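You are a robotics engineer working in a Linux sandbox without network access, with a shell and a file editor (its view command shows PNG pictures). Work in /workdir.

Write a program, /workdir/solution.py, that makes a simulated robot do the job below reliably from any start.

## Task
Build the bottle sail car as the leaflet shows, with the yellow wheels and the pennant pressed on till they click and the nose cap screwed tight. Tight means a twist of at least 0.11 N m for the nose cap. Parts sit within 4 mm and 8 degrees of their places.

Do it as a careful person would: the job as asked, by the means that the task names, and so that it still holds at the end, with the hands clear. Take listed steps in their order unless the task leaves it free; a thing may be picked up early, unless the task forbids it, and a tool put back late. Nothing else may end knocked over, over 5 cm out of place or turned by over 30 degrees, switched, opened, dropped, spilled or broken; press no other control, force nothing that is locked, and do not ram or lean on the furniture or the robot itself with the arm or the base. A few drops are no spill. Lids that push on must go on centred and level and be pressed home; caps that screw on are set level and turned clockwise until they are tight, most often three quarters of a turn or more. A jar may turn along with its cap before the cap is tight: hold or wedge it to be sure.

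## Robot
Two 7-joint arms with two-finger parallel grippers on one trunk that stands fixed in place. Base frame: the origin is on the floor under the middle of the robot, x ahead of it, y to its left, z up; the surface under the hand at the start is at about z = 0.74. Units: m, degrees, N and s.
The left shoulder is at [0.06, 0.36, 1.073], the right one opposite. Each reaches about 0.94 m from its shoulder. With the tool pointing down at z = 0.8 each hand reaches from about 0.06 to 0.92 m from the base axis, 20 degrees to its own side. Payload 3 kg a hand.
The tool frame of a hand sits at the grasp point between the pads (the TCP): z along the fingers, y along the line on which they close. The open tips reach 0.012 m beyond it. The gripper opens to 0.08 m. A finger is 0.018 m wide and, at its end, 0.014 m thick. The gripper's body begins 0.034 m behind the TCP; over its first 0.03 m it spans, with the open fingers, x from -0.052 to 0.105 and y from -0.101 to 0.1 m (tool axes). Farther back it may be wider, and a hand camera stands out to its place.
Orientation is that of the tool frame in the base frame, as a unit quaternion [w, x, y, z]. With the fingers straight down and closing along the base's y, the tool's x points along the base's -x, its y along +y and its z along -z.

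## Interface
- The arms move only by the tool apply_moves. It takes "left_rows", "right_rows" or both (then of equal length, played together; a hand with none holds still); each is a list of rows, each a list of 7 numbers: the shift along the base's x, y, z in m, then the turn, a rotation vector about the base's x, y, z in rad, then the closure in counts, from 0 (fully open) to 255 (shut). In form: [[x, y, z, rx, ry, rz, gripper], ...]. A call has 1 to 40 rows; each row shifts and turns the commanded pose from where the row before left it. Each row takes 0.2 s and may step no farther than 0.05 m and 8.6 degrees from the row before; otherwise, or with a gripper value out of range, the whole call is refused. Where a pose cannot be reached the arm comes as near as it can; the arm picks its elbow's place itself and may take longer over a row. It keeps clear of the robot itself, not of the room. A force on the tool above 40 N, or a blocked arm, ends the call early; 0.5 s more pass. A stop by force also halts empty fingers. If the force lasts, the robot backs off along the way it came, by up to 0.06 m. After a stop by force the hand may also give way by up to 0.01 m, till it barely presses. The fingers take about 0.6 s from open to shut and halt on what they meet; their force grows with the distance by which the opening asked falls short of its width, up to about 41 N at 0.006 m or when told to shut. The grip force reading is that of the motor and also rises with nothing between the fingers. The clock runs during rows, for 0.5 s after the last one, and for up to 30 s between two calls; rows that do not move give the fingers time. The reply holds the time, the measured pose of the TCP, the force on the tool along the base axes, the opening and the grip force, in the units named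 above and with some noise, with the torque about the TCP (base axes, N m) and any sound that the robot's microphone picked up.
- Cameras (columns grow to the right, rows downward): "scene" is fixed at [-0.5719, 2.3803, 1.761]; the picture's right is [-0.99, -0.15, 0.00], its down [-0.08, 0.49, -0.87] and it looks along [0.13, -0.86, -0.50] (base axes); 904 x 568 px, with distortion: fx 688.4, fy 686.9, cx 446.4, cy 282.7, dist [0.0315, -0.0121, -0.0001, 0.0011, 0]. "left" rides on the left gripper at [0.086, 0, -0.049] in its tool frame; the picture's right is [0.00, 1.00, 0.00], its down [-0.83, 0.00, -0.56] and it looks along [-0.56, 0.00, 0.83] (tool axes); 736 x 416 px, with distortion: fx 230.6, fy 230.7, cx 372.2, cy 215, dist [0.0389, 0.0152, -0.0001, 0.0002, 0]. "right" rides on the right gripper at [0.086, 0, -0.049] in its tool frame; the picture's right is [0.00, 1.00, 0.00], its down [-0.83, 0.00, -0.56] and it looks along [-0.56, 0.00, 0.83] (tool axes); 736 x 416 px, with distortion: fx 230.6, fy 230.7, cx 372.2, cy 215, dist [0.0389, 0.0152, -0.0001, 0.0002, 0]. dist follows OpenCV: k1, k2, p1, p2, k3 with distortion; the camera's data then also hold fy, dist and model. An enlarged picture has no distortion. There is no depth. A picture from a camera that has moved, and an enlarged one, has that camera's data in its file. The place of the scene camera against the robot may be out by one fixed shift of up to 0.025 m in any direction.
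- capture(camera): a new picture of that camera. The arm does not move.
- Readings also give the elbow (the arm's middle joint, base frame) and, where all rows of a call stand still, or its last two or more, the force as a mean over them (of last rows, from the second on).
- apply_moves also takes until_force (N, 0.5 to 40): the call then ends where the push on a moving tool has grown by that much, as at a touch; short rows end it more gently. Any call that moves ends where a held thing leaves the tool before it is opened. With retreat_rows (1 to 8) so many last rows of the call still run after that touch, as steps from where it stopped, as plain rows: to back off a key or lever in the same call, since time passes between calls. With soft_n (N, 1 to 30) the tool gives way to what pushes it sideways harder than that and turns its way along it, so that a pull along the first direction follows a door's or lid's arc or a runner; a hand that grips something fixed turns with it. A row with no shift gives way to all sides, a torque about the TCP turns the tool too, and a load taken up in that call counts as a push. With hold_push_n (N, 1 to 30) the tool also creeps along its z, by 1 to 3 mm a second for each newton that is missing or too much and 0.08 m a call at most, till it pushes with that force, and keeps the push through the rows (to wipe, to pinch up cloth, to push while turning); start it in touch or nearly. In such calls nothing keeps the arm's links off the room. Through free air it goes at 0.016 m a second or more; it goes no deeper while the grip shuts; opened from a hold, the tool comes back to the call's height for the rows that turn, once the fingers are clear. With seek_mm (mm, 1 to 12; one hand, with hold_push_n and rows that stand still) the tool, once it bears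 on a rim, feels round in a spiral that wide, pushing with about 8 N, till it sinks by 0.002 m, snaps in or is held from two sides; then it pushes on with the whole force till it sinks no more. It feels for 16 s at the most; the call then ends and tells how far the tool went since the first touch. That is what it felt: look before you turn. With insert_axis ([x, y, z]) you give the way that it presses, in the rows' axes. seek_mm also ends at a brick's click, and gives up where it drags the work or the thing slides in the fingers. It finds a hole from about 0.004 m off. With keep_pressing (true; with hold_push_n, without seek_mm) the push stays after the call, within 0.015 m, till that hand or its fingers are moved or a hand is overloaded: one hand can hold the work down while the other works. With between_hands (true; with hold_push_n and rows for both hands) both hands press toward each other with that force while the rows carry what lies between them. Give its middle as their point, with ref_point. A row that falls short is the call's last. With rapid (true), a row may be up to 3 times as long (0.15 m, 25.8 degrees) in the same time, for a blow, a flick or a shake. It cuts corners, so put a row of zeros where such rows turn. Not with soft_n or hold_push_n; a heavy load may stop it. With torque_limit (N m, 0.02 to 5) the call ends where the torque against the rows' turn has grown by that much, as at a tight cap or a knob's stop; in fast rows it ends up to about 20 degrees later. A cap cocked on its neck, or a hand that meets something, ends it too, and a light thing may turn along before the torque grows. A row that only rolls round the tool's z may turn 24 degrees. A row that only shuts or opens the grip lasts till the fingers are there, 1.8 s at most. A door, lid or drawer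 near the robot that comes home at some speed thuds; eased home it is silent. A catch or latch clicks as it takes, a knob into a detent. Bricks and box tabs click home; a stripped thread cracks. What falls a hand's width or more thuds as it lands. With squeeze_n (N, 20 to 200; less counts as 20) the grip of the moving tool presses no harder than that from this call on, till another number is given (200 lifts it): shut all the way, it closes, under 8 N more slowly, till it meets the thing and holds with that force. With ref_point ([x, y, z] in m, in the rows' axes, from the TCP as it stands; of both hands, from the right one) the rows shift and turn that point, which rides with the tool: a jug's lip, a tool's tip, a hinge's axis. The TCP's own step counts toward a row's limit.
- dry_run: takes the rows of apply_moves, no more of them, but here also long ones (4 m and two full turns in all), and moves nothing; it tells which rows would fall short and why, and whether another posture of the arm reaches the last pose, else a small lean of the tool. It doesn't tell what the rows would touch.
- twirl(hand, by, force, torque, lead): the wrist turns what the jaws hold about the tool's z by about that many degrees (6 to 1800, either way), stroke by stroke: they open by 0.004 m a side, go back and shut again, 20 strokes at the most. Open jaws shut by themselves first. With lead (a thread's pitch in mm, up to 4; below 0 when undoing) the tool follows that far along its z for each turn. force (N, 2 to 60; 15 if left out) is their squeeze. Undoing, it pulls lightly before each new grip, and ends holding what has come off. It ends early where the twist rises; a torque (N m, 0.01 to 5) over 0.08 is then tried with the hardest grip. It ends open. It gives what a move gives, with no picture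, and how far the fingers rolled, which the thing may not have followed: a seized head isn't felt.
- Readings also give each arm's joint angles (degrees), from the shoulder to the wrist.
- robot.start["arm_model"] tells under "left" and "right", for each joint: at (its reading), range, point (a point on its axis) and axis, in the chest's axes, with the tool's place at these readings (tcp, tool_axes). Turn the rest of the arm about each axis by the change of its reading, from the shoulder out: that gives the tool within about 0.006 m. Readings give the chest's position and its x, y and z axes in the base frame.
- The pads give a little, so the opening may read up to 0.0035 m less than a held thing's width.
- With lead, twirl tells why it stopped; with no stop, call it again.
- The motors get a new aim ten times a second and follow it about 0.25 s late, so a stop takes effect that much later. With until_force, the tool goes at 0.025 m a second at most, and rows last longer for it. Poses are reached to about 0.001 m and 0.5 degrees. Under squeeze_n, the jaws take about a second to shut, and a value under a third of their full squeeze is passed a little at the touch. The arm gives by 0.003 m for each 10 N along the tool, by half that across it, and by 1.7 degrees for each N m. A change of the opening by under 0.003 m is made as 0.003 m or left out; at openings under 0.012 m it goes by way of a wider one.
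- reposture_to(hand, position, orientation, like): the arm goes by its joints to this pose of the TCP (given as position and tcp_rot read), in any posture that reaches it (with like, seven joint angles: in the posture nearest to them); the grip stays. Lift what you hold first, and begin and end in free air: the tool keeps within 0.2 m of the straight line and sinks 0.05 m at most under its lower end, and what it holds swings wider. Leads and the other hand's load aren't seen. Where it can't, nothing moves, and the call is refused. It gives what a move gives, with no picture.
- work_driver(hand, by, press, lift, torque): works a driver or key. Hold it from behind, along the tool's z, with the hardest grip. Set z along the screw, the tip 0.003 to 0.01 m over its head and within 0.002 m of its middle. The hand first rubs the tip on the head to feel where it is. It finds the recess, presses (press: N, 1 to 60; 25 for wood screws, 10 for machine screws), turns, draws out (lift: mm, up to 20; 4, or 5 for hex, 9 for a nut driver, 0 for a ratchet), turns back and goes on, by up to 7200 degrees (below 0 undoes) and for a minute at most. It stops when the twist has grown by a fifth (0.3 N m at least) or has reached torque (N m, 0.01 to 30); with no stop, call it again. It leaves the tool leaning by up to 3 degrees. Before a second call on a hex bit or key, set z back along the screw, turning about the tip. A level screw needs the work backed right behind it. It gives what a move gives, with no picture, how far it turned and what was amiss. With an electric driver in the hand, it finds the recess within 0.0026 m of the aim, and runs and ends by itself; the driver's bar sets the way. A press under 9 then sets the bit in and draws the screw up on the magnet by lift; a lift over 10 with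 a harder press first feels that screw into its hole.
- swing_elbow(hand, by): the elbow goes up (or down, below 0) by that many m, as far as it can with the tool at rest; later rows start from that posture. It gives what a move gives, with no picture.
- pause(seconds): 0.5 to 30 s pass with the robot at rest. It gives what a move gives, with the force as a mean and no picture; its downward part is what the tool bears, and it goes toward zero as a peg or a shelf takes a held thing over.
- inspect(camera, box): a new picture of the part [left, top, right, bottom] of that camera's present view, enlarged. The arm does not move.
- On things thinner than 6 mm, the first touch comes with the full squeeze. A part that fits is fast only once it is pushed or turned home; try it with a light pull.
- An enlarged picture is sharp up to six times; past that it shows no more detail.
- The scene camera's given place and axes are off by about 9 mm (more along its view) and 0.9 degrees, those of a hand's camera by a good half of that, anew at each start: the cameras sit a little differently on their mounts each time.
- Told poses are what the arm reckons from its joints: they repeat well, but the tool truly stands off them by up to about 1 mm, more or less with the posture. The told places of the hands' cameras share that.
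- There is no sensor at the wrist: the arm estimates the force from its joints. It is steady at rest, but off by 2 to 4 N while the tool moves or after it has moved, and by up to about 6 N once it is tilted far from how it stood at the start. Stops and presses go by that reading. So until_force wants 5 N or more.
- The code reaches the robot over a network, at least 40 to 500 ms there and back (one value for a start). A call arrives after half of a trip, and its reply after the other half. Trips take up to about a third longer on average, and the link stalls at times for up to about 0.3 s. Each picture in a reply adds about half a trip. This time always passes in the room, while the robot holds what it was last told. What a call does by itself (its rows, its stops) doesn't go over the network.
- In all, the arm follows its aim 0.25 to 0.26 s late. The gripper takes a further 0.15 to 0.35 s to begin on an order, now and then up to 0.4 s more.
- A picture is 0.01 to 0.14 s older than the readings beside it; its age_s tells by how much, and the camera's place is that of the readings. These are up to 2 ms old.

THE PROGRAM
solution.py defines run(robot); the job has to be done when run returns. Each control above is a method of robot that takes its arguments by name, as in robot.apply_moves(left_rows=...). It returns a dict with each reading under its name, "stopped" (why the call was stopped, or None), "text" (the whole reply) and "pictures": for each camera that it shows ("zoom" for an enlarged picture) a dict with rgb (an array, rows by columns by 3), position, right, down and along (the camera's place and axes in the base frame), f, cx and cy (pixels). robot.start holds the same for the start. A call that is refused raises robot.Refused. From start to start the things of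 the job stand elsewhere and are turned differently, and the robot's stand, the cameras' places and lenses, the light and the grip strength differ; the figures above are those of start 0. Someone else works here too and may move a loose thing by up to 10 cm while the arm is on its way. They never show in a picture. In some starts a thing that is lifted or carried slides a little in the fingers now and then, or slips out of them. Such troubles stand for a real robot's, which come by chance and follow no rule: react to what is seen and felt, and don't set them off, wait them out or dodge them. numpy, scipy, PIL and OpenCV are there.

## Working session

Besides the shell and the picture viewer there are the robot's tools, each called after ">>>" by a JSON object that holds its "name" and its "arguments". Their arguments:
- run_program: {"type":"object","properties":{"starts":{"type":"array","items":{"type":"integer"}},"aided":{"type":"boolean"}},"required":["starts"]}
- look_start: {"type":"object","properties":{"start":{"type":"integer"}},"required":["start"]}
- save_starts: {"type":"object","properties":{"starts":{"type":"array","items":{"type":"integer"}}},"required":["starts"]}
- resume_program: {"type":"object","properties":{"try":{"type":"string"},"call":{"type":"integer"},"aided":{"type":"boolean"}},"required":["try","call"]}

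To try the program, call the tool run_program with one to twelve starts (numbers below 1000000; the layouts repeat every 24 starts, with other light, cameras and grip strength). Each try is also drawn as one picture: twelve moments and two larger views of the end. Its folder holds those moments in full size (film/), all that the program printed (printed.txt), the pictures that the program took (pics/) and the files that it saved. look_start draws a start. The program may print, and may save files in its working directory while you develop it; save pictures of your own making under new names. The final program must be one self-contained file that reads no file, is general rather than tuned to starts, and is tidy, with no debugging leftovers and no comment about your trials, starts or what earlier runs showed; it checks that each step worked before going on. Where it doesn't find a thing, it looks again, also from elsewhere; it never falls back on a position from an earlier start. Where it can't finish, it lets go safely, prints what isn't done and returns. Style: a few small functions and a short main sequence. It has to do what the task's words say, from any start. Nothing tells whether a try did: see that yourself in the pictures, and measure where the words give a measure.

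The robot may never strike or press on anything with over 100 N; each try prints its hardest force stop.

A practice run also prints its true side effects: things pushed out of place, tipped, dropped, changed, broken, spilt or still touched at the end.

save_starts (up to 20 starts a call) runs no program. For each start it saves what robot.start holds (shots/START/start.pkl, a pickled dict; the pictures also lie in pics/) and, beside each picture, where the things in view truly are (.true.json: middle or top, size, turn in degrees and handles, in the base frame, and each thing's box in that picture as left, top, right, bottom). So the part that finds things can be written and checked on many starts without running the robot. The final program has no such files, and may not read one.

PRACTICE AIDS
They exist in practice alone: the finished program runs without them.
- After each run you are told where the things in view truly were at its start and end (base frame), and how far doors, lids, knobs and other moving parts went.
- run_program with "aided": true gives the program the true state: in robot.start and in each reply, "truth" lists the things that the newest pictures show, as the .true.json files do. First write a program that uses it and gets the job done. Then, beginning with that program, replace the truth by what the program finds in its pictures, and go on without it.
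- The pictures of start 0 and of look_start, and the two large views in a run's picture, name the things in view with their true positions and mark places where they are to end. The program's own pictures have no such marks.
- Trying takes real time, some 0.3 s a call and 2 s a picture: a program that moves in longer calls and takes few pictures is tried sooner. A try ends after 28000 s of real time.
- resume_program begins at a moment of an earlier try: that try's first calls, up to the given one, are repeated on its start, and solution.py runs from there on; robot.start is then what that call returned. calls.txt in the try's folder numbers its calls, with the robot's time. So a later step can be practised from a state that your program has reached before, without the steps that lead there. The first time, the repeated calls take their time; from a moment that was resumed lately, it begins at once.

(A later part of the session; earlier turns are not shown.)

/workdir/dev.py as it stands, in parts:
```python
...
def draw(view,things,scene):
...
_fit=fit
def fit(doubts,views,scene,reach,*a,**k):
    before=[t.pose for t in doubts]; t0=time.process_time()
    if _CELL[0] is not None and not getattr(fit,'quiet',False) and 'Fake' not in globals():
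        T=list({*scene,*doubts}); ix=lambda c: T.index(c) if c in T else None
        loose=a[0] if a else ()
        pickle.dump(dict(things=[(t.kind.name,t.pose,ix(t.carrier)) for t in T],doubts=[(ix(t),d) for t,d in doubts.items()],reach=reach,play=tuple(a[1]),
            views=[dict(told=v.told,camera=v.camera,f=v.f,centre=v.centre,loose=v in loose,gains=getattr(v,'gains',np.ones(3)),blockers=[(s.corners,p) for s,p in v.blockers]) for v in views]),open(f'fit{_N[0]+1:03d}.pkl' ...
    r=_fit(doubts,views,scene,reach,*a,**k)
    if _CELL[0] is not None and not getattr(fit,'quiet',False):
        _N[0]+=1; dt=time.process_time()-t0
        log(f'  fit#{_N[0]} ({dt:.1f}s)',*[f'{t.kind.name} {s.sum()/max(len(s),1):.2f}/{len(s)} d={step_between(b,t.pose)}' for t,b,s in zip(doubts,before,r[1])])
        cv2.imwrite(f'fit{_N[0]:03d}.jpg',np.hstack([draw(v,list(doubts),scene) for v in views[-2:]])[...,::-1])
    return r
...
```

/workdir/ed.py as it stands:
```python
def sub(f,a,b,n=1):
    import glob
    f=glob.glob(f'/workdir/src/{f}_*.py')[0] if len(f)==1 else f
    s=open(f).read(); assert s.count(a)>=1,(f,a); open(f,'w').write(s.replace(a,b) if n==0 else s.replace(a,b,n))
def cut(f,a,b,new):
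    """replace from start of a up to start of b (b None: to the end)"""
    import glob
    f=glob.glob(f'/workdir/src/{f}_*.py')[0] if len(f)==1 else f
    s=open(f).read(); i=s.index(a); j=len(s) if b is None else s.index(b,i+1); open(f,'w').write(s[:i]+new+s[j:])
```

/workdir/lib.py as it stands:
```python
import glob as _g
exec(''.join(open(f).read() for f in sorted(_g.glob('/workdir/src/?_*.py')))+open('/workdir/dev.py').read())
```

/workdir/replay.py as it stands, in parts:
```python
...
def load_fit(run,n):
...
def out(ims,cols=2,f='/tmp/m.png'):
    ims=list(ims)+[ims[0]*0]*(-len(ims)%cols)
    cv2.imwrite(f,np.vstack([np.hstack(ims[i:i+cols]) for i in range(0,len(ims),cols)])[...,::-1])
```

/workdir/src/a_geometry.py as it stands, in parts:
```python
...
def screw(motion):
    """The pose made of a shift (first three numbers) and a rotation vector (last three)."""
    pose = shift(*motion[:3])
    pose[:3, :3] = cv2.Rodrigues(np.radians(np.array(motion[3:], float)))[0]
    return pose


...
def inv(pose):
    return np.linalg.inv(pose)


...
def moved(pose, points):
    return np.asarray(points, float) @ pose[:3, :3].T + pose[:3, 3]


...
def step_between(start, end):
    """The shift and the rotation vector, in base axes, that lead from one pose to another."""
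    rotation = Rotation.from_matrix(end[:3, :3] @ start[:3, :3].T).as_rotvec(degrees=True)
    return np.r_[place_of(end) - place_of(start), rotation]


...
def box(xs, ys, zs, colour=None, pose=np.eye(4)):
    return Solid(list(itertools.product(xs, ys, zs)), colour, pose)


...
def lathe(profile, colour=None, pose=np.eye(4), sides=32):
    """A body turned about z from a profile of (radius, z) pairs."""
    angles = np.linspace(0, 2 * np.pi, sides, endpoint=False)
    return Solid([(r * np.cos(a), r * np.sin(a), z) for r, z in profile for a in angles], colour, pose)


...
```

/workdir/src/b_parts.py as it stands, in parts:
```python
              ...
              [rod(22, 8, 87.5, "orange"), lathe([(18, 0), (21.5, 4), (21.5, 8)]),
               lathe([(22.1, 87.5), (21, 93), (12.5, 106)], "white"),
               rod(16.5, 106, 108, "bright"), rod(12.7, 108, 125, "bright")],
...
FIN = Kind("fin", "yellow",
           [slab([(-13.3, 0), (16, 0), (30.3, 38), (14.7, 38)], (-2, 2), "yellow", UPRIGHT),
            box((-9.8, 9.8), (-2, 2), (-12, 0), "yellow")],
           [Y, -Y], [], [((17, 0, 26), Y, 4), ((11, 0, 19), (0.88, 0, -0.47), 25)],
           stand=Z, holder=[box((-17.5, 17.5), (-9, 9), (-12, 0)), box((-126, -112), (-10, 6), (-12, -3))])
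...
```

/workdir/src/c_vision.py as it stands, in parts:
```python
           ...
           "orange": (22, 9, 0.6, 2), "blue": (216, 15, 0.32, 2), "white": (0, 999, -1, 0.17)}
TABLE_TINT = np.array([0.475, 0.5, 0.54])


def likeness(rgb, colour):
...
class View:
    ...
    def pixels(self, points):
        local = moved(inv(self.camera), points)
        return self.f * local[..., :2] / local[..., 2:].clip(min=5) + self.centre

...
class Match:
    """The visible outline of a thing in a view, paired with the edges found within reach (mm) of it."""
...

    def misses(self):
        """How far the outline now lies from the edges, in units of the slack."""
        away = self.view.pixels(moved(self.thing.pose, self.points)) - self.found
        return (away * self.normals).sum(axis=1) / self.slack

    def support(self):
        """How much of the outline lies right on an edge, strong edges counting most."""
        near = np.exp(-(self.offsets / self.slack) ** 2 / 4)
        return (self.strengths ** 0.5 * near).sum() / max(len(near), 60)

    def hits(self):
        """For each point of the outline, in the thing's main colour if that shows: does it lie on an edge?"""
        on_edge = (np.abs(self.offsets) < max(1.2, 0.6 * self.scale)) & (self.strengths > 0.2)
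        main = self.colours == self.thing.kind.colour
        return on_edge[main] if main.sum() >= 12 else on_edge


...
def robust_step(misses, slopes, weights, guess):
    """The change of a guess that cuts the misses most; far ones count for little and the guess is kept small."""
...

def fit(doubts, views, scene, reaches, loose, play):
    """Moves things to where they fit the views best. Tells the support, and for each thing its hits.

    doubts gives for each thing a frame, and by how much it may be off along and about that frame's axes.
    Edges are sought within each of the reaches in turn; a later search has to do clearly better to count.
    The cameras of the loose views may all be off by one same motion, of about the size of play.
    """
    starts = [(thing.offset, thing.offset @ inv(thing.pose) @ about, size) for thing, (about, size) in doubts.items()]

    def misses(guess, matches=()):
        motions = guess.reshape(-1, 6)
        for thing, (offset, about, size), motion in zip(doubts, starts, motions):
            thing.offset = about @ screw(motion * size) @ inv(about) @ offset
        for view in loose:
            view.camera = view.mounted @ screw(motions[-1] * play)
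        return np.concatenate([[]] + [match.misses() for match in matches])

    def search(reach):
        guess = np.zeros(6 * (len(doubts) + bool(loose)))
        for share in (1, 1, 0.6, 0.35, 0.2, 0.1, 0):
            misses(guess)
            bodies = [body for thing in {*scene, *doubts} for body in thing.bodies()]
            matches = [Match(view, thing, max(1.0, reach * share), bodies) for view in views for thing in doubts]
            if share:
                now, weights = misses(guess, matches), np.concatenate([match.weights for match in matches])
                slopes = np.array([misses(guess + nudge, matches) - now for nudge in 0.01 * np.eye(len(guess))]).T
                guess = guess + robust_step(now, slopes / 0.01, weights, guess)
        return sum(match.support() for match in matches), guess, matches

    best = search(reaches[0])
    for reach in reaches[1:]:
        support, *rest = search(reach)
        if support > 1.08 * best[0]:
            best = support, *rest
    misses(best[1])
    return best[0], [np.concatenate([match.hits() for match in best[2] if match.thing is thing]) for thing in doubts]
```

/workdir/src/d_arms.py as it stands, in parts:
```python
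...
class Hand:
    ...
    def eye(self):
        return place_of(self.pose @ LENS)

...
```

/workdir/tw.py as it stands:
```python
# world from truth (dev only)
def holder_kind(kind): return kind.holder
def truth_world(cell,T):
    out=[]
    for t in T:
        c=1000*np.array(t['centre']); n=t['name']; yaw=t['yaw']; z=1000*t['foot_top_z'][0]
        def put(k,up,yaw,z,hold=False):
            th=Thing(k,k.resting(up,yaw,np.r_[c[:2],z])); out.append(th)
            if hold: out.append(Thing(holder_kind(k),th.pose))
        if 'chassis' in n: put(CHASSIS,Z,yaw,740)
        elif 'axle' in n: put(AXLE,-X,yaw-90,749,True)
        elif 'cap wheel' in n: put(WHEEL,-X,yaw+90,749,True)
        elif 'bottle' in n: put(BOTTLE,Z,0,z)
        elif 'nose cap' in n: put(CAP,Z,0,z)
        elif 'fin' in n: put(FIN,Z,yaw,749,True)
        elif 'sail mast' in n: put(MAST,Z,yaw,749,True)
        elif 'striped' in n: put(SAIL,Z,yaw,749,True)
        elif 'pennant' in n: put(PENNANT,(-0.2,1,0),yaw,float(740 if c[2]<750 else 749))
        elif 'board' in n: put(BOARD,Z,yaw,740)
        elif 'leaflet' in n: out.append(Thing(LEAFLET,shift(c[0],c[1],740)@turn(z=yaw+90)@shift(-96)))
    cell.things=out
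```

View /tmp/m.png

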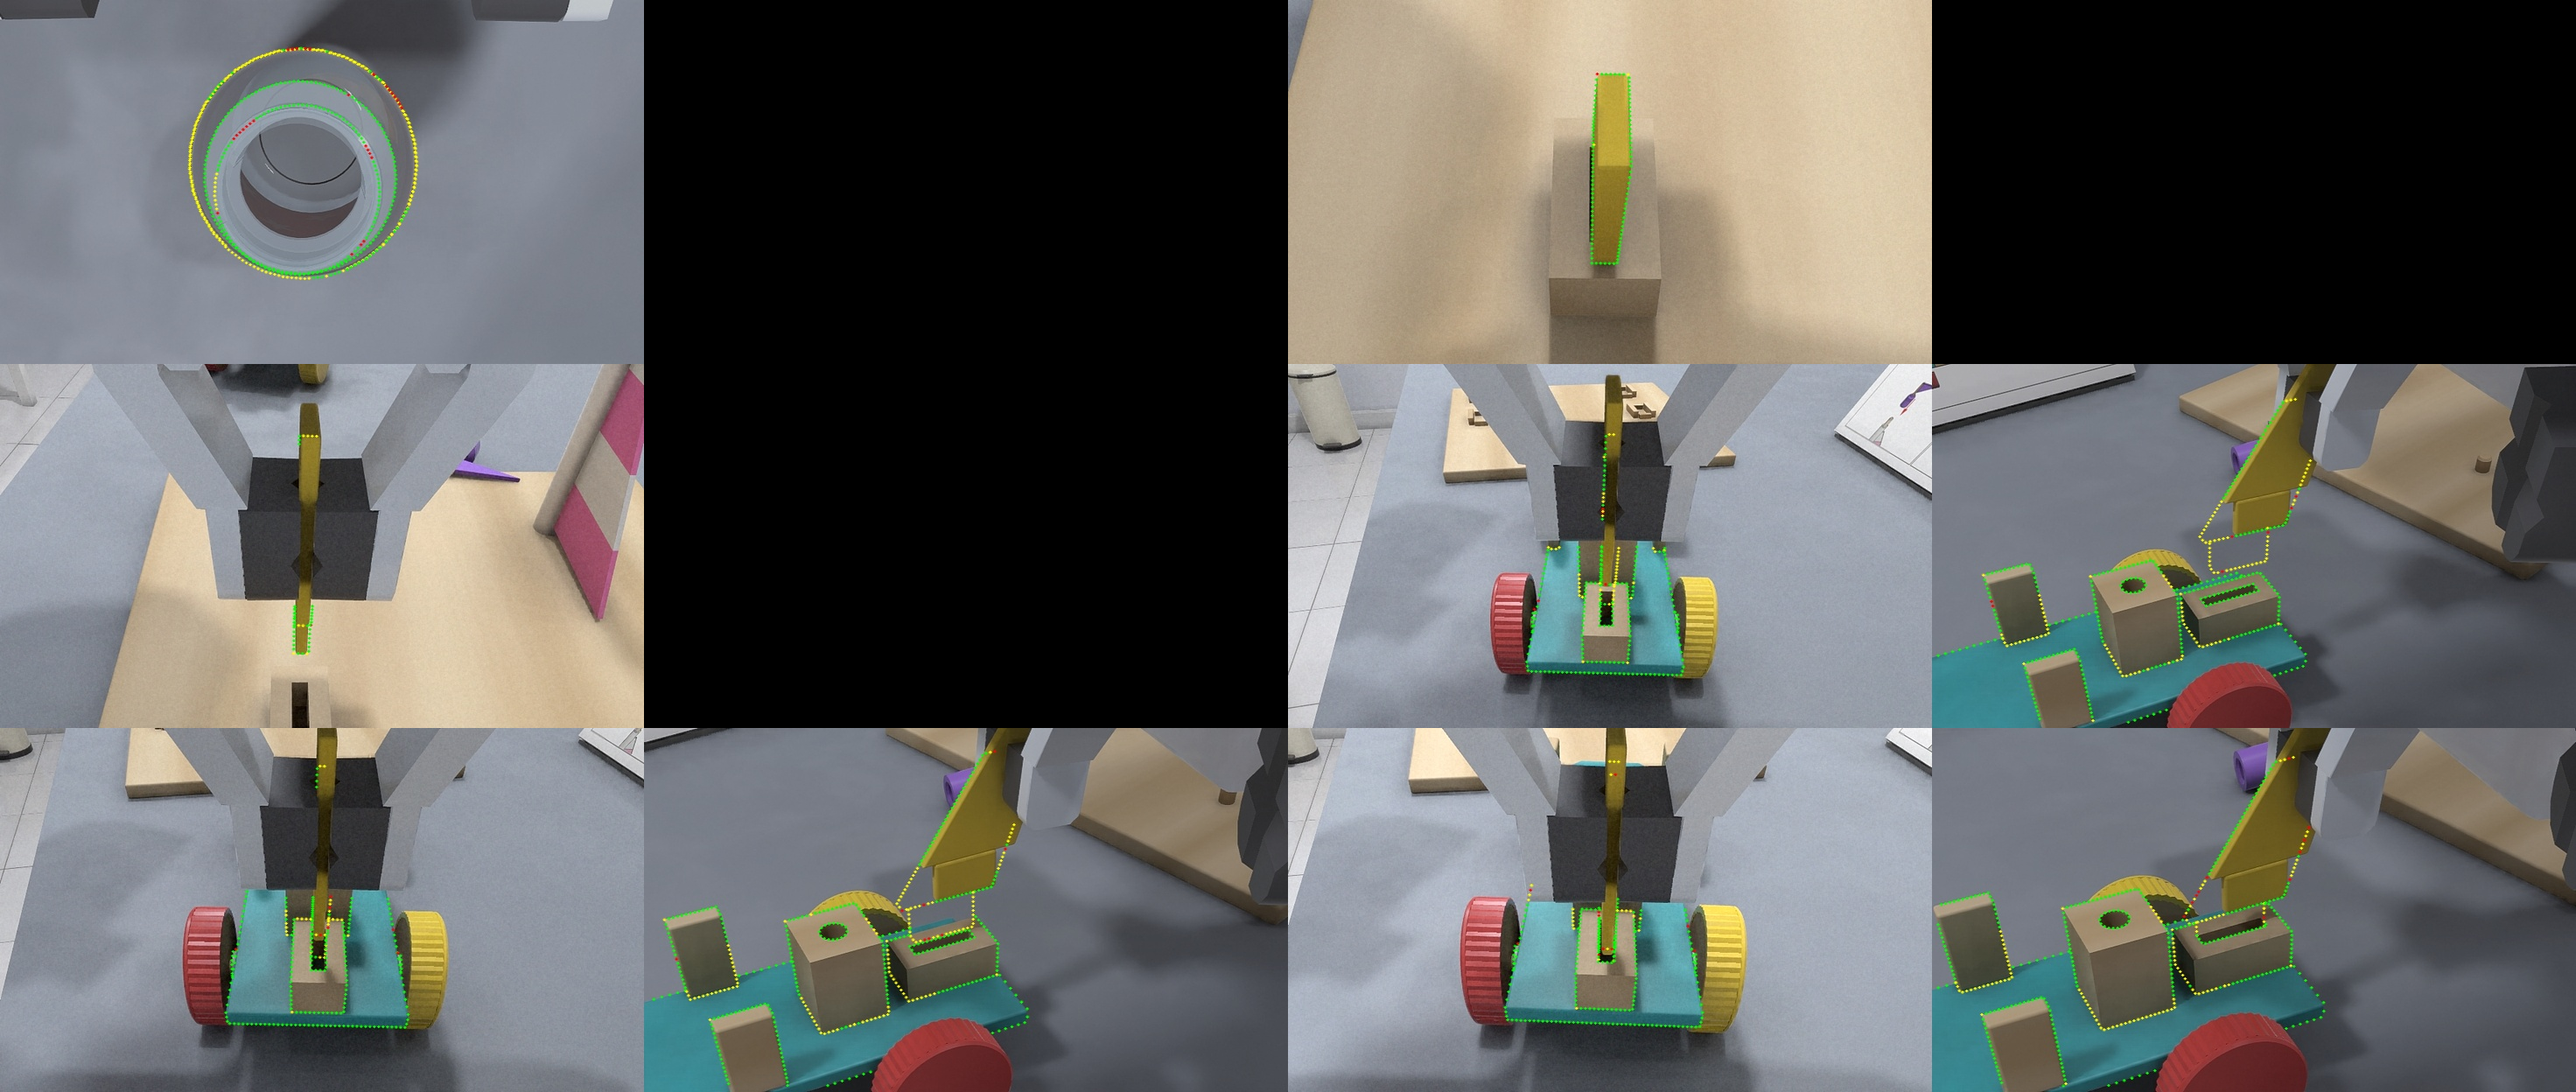

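```bash
cd /workdir/runs/022_start52; ls | grep -v -E '^(fit|rec)' ; ls pics | wc -l; ls pics | sed 's/[0-9]*_//' | sort | uniq -c; wc -l calls.txt; sed -n 100,112p calls.txt | cut -c1-200; awk '{print $2}' calls.txt | sort | uniq -c | sort -rn | head -5;  grep -n "^left 89[0-9]\|^left 88[0-9]" postures.txt | cut -c1-250; ls -la --time-style=full-iso fit010.jpg fit050.jpg fit100.jpg log.txt | cut -c30-
```

```text
calls.txt
film
film.png
log.txt
pics
postures.txt
printed.txt
solution.py
state_bottle.pkl
state_fin.pkl
state_front_axle.pkl
state_front_wheel.pkl
state_mast.pkl
state_pennant.pkl
state_rear_wheel.pkl
state_sail.pkl
486
      1 left.json
      1 left.png
      1 right.json
      1 right.png
      1 scene.json
      1 scene.png
    240 zoom.json
    240 zoom.png
544 calls.txt
100 258.4 s inspect
101 258.8 s inspect
102 259.1 s inspect
103 259.5 s inspect
104 259.9 s inspect
105 260.3 s inspect
106 260.6 s inspect
107 269.6 s apply_moves
108 275.1 s apply_moves
109 275.1 s inspect
110 278.1 s apply_moves
111 280.5 s apply_moves
112 280.6 s inspect
      2 981.8
      2 958.4
      2 954.5
      2 948.2
      2 92.1
262:left 896.4 15.4 16.2 20.1 122.3 -11.4 37.8 23.3 -0.9359 0.341 0.0881 542.2 0.3397 0.9401 -0.0297 22.7 -0.0929 0.0021 -0.9957 929.9 1.0 0.3 0.9 0.02 0.22 0.13 -0.6 4.0 2.0 -0.47 -0.07 0.23
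77 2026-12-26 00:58:25.179042900 +0000 fit010.jpg
23 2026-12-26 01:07:44.299042900 +0000 fit050.jpg
67 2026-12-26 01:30:08.132278831 +0000 fit100.jpg
96 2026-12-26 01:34:24.171042900 +0000 log.txt
```

```bash
cd /workdir; cat t9.py | head -150; cat replay.py
```

```text
# t9.py N... : whole job on the kinematic fake
import sys,time,traceback
exec(open('fake.py').read()); exec(open('tw.py').read())
VERB=len(sys.argv)==2
def log(*a):
    if VERB and not str(a[0]).startswith(('push','screw','    ')): print('%6.1f'%(_CELL[0].reply['t'] if _CELL[0] else 0),*a,flush=True)
    elif a[0]=='TROUBLE': print('   ',*a)
_c0=Cell.__init__
def ci(s,robot): _c0(s,robot); robot.cell=s
Cell.__init__=ci
Hand.view=lambda s,*a,**k: None
fit=lambda d,*a,**k:(1,[np.ones(20)]*len(d))
os.makedirs('/tmp/fs',exist_ok=True)
FROM=os.environ.get('FROM')
def resume(cell):
    if FROM:
        b=open(f'/tmp/fs/{cell.robot.n}_{FROM}.pkl','rb').read(); restore(cell,base64.b64encode(b)); cell.ready=True
        cell.robot.r=cell.reply=pickle.loads(b)['reply']
        for h in cell.hands: h.read()
def get_bearings(cell):
    truth_world(cell,truths.load(cell.robot.n)); cell.lost=[]; cell.built={'chassis':cell.all(CHASSIS)[0]}
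    for h in cell.hands: h.play=TRUED
    b=cell.all(BOARD); cell.table=shift(470,0); cell.table_half=725
    xs=np.vstack([t.corners for t in cell.things]); cell.table=shift(min(xs[:,0].min()-5,470),np.clip(0,xs[:,1].max()-700,xs[:,1].min()+700))
def survey(cell,kit=None):
    for h in cell.hands: park(h)
_g=grasp
def grasp(plan,thing):
    plan.hand.expect=plan.width-1
    return _g(plan,thing)
_am=Fake.apply_moves
def am(s,**k):
    r=dict(_am(s,**k)); r['text']=''; r.pop('heard',0); r['stopped']=None
    c=s.cell
    for h in c.hands:
        if h.side+'_rows' in k:
            T=shift(*1000*np.array(r[h.side+'_position'])); T[:3,:3]=Rotation.from_quat(np.roll(r[h.side+'_tcp_rot'],-1)).as_matrix()
            for t in h.load:
                if t.carrier is h and t.kind in (WHEEL,PENNANT):
                    for n,seat in SEATS.items():
                        if seat.kind is t.kind and n not in c.built and seat.base in c.built and np.linalg.norm(place_of(T@t.offset)-place_of(c.seat_pose(seat)))<0.8: r['heard']='snap'
            if 'torque_limit' in k:
                s.turned=getattr(s,'turned',0)+5
                if s.turned>330: r['right_torque']=list(-0.3*c.seat_pose(SEATS['cap'])[:3,2])
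    s.r=r
    return r
Fake.apply_moves=am
for n in map(int,sys.argv[1:]):
    r=Fake(n); r.n=n; t=time.time(); print('== layout',n,flush=True)
    try: run(r)
    except Exception: traceback.print_exc()
    print('   built',len(r.cell.built)-1,'sim %.0f s, calls %d, cpu %.0f s'%(r.r['t'],r.calls,time.time()-t),flush=True)
# replay.py: from replay import *; things,doubts,views,args=load_fit(run,n)
exec(open('/workdir/lib.py').read()); exec(open('/workdir/tw.py').read())
import json,glob,meas
@functools.lru_cache(None)
def index(run): return [(f,json.load(open(f))) for f in sorted(glob.glob(f'/workdir/runs/{run}/pics/*zoom.json'))]
def picture(run,v):
    c=[f for f,d in index(run) if abs(d['f']-v['f'])<.2 and abs(d['cx']-v['centre'][0])<.2 and np.abs(1000*np.array(d['position'])-place_of(v['told'])).max()<.11]
    return meas.load(c[-1].replace('.json','.png'))
def kind_of(n): return KINDS[n] if n in KINDS else holder_kind(KINDS[n.replace(' holder','')])
def load_fit(run,n):
    d=pickle.load(open(f'/workdir/runs/{run}/fit{n:03d}.pkl','rb'))
    T=[Thing(kind_of(k),p) for k,p,c in d['things']]
    for t,(k,p,c) in zip(T,d['things']):
        if c is not None: t.ride(T[c])
    V=[]
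    for v in d['views']:
        w=View(picture(run,v),inv(v['told'])@v['camera'],v['gains'],[(Solid(c),p) for c,p in v['blockers']]); V.append(w)
    loose=[w for w,v in zip(V,d['views']) if v['loose']]
    return T,{T[i]:x for i,x in d['doubts']},V,(d['reach'] if np.ndim(d['reach']) else (2,5,12),loose,np.array(d['play']) if d['play'] is not None and len(d['play'])==6 else TRUED)
def out(ims,cols=2,f='/tmp/m.png'):
    ims=list(ims)+[ims[0]*0]*(-len(ims)%cols)
    cv2.imwrite(f,np.vstack([np.hstack(ims[i:i+cols]) for i in range(0,len(ims),cols)])[...,::-1])
```

```bash
cd /workdir; grep -l dry_run runs/*/calls.txt | head; grep -l dry_run *.py; for f in $(grep -l dry_run runs/*/calls.txt | head -2); do d=$(dirname $f); grep -i -E "short|reach|dry" $d/printed.txt | head -8 | cut -c1-600; done; cat fake.py; cat tw.py; cat lib.py; cat truths.py | head -40
```

```text
runs/007_start1/calls.txt
unreachable [852.2625189  296.35768614 959.42181814]
unreachable [355.65776421 169.64287838 970.62697728]
unreachable [ 495.38494201 -362.68802179  921.74355672]
unreachable [ 570.79140017 -261.5009925   961.74355672]
unreachable [ 449.85082615 -118.          872.74355672]
{'stopped': None, 'text': 'right hand would fall short: row 1 (row 1: the arm is stretched; short by 0.174 m and 0.0 degrees; no clear posture reaches the last pose from here)', 'right hand would fall short': 'row 1 (row 1: the arm is stretched; short by 0.174 m and 0.0 degrees; no clear posture reaches the last pose from here)', 'pictures': {}}
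# kinematic stand-in for the robot (dev only)
exec(open('/workdir/lib.py').read())
import truths
class Fake:
    class Refused(Exception): pass
    def __init__(s,n):
        s.start=pickle.load(open(f'/workdir/shots/{n}/start.pkl','rb')); s.r={k:v for k,v in s.start.items() if k!='arm_model'}; s.cell=None; s.calls=0
    def apply_moves(s,**k):
        s.calls+=1
        for h in s.cell.hands:
            rows=k.get(h.side+'_rows')
            if not rows: continue
            T,q=h.pose,h.posture; assert len(rows)<=40
            for r in rows:
                assert np.linalg.norm(r[:3])<=.05 and np.linalg.norm(r[3:6])<=np.radians(8.6),r
                T=stepped(T,np.array(r[:6])/np.repeat([1e-3,np.pi/180],3))
                q,st=h.arm.solve(T,q); q=q[0]
                if np.isinf(st[0]) and not getattr(s,'warned',0): print('   fake: near limit',h.side,q,'t',round(s.r['t']))
                s.warned=np.isinf(st[0])
            s.r=dict(s.r); s.r['t']+=0.2*len(rows)+0.8
            s.r[h.side+'_position']=list(place_of(T)/1000); s.r[h.side+'_tcp_rot']=list(np.roll(Rotation.from_matrix(T[:3,:3]).as_quat(),1)); s.r[h.side+'_joint angles']=list(q)
            w=80*(1-rows[-1][6]/255); s.r[h.side+'_width']=(max(w,getattr(h,'expect',0)) if rows[-1][6]==255 else w)/1000
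        return s.r
# world from truth (dev only)
def holder_kind(kind): return kind.holder
def truth_world(cell,T):
    out=[]
    for t in T:
        c=1000*np.array(t['centre']); n=t['name']; yaw=t['yaw']; z=1000*t['foot_top_z'][0]
        def put(k,up,yaw,z,hold=False):
            th=Thing(k,k.resting(up,yaw,np.r_[c[:2],z])); out.append(th)
            if hold: out.append(Thing(holder_kind(k),th.pose))
        if 'chassis' in n: put(CHASSIS,Z,yaw,740)
        elif 'axle' in n: put(AXLE,-X,yaw-90,749,True)
        elif 'cap wheel' in n: put(WHEEL,-X,yaw+90,749,True)
        elif 'bottle' in n: put(BOTTLE,Z,0,z)
        elif 'nose cap' in n: put(CAP,Z,0,z)
        elif 'fin' in n: put(FIN,Z,yaw,749,True)
        elif 'sail mast' in n: put(MAST,Z,yaw,749,True)
        elif 'striped' in n: put(SAIL,Z,yaw,749,True)
        elif 'pennant' in n: put(PENNANT,(-0.2,1,0),yaw,float(740 if c[2]<750 else 749))
        elif 'board' in n: put(BOARD,Z,yaw,740)
        elif 'leaflet' in n: out.append(Thing(LEAFLET,shift(c[0],c[1],740)@turn(z=yaw+90)@shift(-96)))
    cell.things=out
import glob as _g
exec(''.join(open(f).read() for f in sorted(_g.glob('/workdir/src/?_*.py')))+open('/workdir/dev.py').read())
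import json,pickle
def load(s):
    out={}
    for c in ['scene','left','right']:
        d=json.load(open(f'shots/{s}/pics/000_{c}.true.json'))
        for t in d['things']:
            out[(t['name'],tuple(t['centre']))]=t
    return list(out.values())
if __name__=='__main__':
  for s in range(24):
    st=pickle.load(open(f'shots/{s}/start.pkl','rb'))
    print('==',s, st['left_position'], st['right_position'], st['chest position'])
    for t in sorted(load(s),key=lambda t:t['name']):
        print('  %-14s'%t['name'][-14:],t['centre'],t['size'],t['yaw'],t['tilt'],t['foot_top_z'])
```

```bash
cd /workdir; cat > /tmp/r88.py <<'E'
import os; os.chdir('/workdir'); import sys; sys.path.insert(0,'.')
from replay import *
ims=[]
for reach in (None,(0.5,),(2,),(5,),(12,)):
    T,D,V,a=load_fit('022_start52',88)
    t=list(D)[0]; b=t.pose
    if reach:
        s,h=_fit(D,V,T,reach,a[1],a[2]); print(reach,'%.3f'%s,h[0].mean().round(2),len(h[0]),step_between(b,t.pose))
    ims.append(draw(V[0],[t],T)[:,268:468])
out([cv2.resize(i,None,fx=2,fy=2) for i in ims],5)
E
OMP_NUM_THREADS=1 python /tmp/r88.py
```

```text
Traceback (most recent call last):
  File "/tmp/r88.py", line 8, in <module>
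    s,h=_fit(D,V,T,reach,a[1],a[2]); print(reach,'%.3f'%s,h[0].mean().round(2),len(h[0]),step_between(b,t.pose))
        ^^^^
NameError: name '_fit' is not defined. Did you mean: 'fit'?
```

View /tmp/m.png

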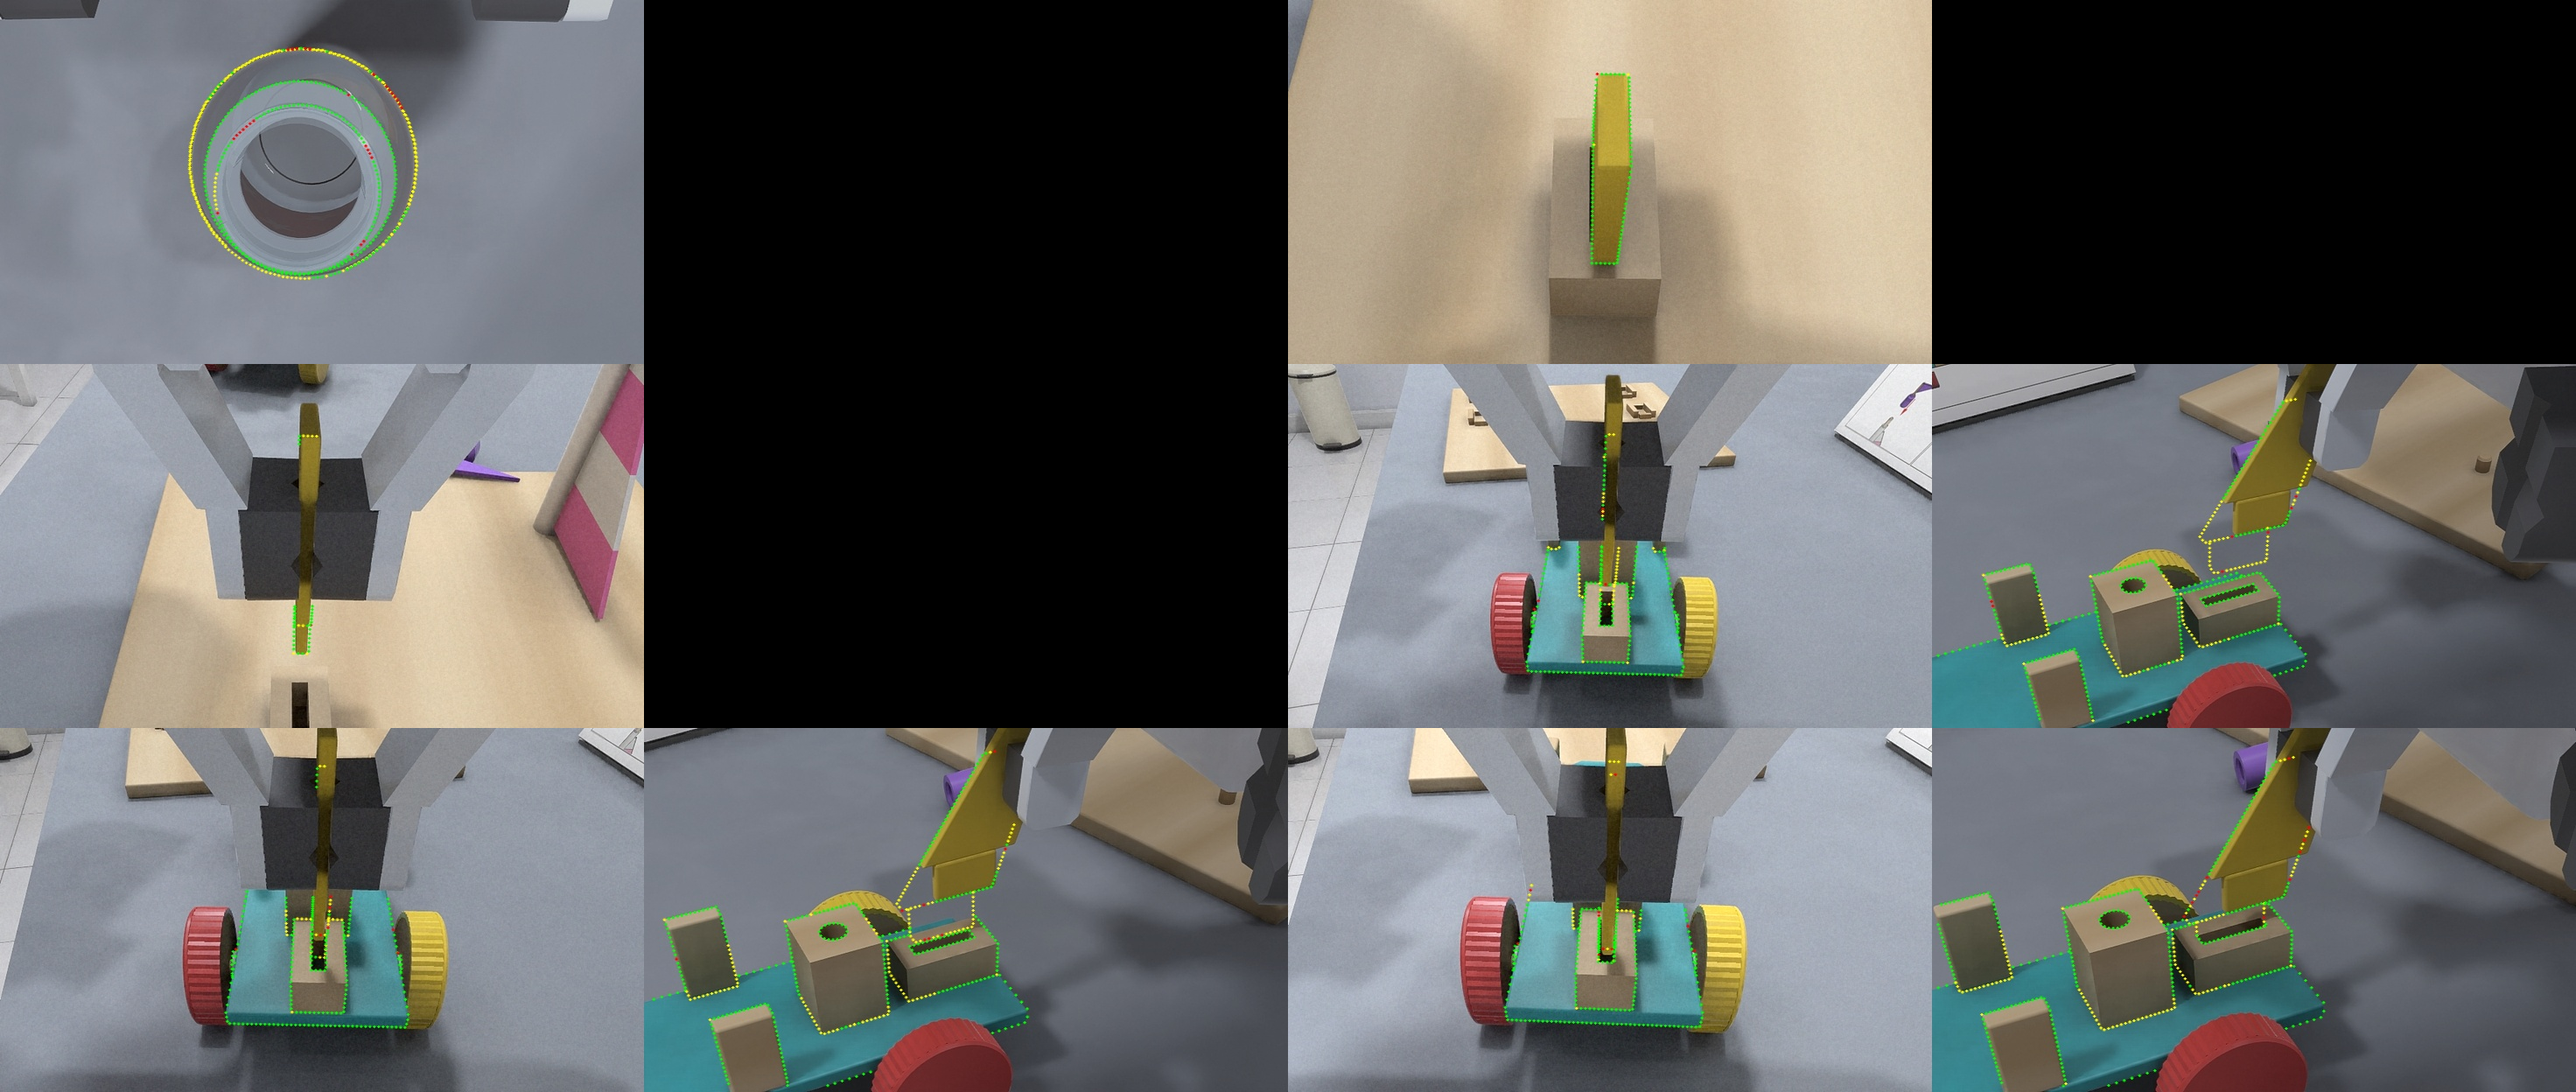

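```bash
cd /workdir; sed -i 's/s,h=_fit(/s,h=fit(/' /tmp/r88.py; OMP_NUM_THREADS=1 python /tmp/r88.py
```

```text
(0.5,) 0.321 0.46 39 [ 0.1  9.1 -6.9 -2.6 -0.3 -0.6]
(2,) 0.486 0.8 45 [-0.1 12.2 -9.7 -7.5  0.  -1.2]
(5,) 0.505 0.64 74 [ 0.2  2.3 -0.9 -6.5  0.9 -2.3]
(12,) 0.387 0.5 56 [ 0.1  4.1 -2.5 -8.9 -0.7  0.2]
```

View /tmp/m.png

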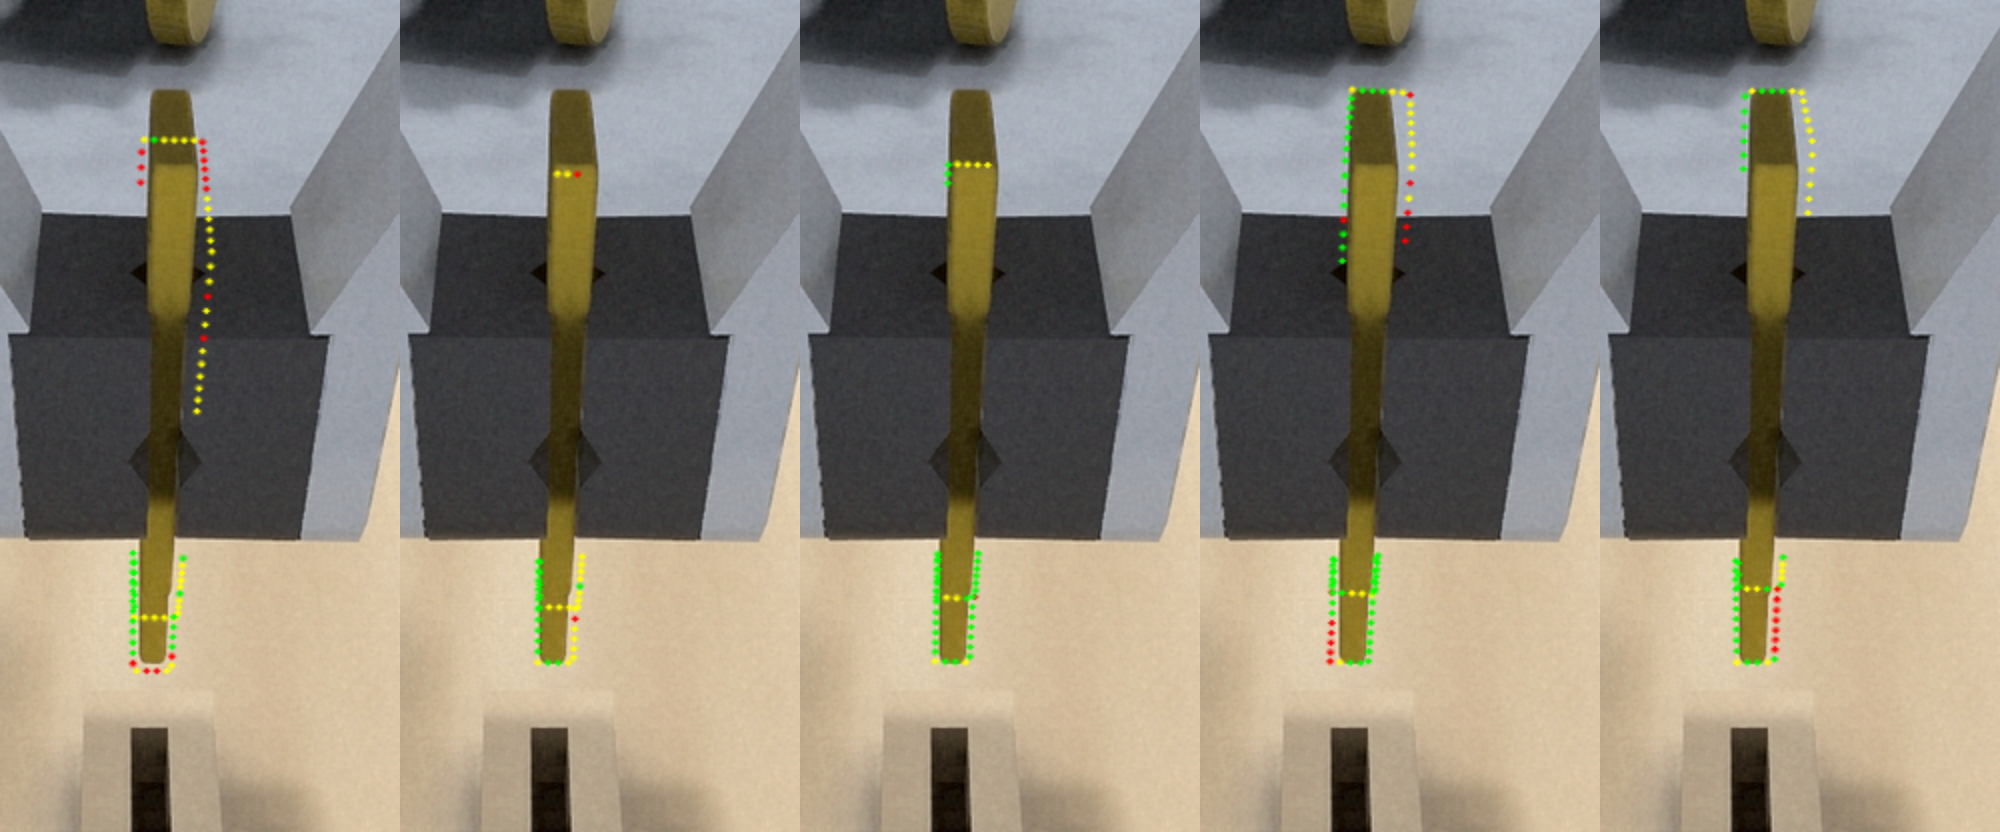

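```bash
cd /workdir; cp -r src /tmp/src_bak3; python - <<'E'
from ed import *
sub('c','''    def misses(self):
        """How far the outline now lies from the edges, in units of the slack."""
        away = self.view.pixels(moved(self.thing.pose, self.points)) - self.found
        return (away * self.normals).sum(axis=1) / self.slack
''','''    def misses(self, swell):
        """How far the outline, swollen by so many mm, now lies from the edges, in units of the slack."""
        away = self.view.pixels(moved(self.thing.pose, self.points)) - self.found
        return ((away * self.normals).sum(axis=1) + swell * self.scale) / self.slack
''')
cut('c','def fit(doubts',None,'''def fit(doubts, views, scene, reaches, loose, play):
    """Moves things to where they fit the views best. Tells the support, and for each thing its hits.

    doubts gives for each thing a frame, and by how much it may be off along and about that frame's axes.
    Edges are sought within each of the reaches in turn; a later search has to do clearly better to count.
    The cameras of the loose views may all be off by one same motion, of about the size of play.
    """
    starts = [(thing.offset, thing.offset @ inv(thing.pose) @ about, size) for thing, (about, size) in doubts.items()]

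    def misses(guess, matches=()):
        motions, swells = guess.reshape(-1, 7)[:, :6], dict(zip(doubts, SWELL * guess[6::7]))
        for thing, (offset, about, size), motion in zip(doubts, starts, motions):
            thing.offset = about @ screw(motion * size) @ inv(about) @ offset
        for view in loose:
            view.camera = view.mounted @ screw(motions[-1] * play)
        return np.concatenate([[]] + [match.misses(swells[match.thing]) for match in matches])

    def search(reach):
        guess = np.zeros(7 * (len(doubts) + bool(loose)))
        for share in (1, 1, 0.6, 0.35, 0.2, 0.1, 0):
            misses(guess)
            bodies = [body for thing in {*scene, *doubts} for body in thing.bodies()]
            matches = [Match(view, thing, max(1.0, reach * share), bodies) for view in views for thing in doubts]
            if share:
                now, weights = misses(guess, matches), np.concatenate([match.weights for match in matches])
                slopes = np.array([misses(guess + nudge, matches) - now for nudge in 0.01 * np.eye(len(guess))]).T
                guess = guess + robust_step(now, slopes / 0.01, weights, guess)
        return sum(match.support() for match in matches), guess, matches

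    best = search(reaches[0])
    for reach in reaches[1:]:
        support, *rest = search(reach)
        if support > 1.08 * best[0]:
            best = support, *rest
    misses(best[1])
    return best[0], [np.concatenate([match.hits() for match in best[2] if match.thing is thing]) for thing in doubts]
''')
sub('c','TABLE_TINT = np.array([0.475, 0.5, 0.54])\n','TABLE_TINT = np.array([0.475, 0.5, 0.54])\nSWELL = 0.15  # how much thicker or thinner than its model a thing may look\n')
sub('b','(14.7, 38)], (-2, 2), "yellow"','(14.7, 38)], (-1.5, 1.5), "yellow"')
sub('b','box((-9.8, 9.8), (-2, 2), (-12, 0), "yellow")]','box((-9.8, 9.8), (-1.5, 1.5), (-12, 0), "yellow")]')
sub('b','((17, 0, 26), Y, 4)','((17, 0, 26), Y, 3)')
sub('b','lathe([(22.1, 87.5), (21, 93)','lathe([(22.4, 87.5), (21, 93)')
E
cat > /tmp/r88.py <<'E'
import os; os.chdir('/workdir'); import sys; sys.path.insert(0,'.')
from replay import *
ims=[]
for n in (85,86,87,88):
    T,D,V,a=load_fit('022_start52',n)
    t=list(D)[0]; b=t.pose
    s,h=fit(D,V,T,*a); print(n,'%.3f'%s,h[0].mean().round(2),len(h[0]),step_between(b,t.pose))
    if n>85: ims.append(draw(V[0],[t],T))
off=inv(V[0].told)@t.pose
for n in (90,):
    T,D,V,a=load_fit('022_start52',n)
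    t=list(D)[0]; t.pose=V[0].told@off; b=t.pose
    s,h=fit(D,V,T,*a); print(n,'%.3f'%s,h[0].mean().round(2),len(h[0]),step_between(b,t.pose))
    ims.append(cv2.resize(draw(V[1],[t],T)[:208,230:598],None,fx=2,fy=2))
out(ims,2)
E
OMP_NUM_THREADS=1 python /tmp/r88.py
```

```text
85 0.480 0.63 421 [-1.1  0.9  0.3  0.1 -0.3  0.9]
86 0.479 0.62 421 [ 0.5 -0.3  0.  -0.1 -0.2 -0.5]
87 0.556 0.96 97 [ 3.1 -2.3  0.1 -0.2 -0.1 -0.7]
88 0.818 0.9 60 [ 0.   0.4  0.6 -4.6 -0.3 -0.6]
90 2.870 0.88 136 [ 0.3  0.8 -0.4 -1.   0.3 -0.1]
```

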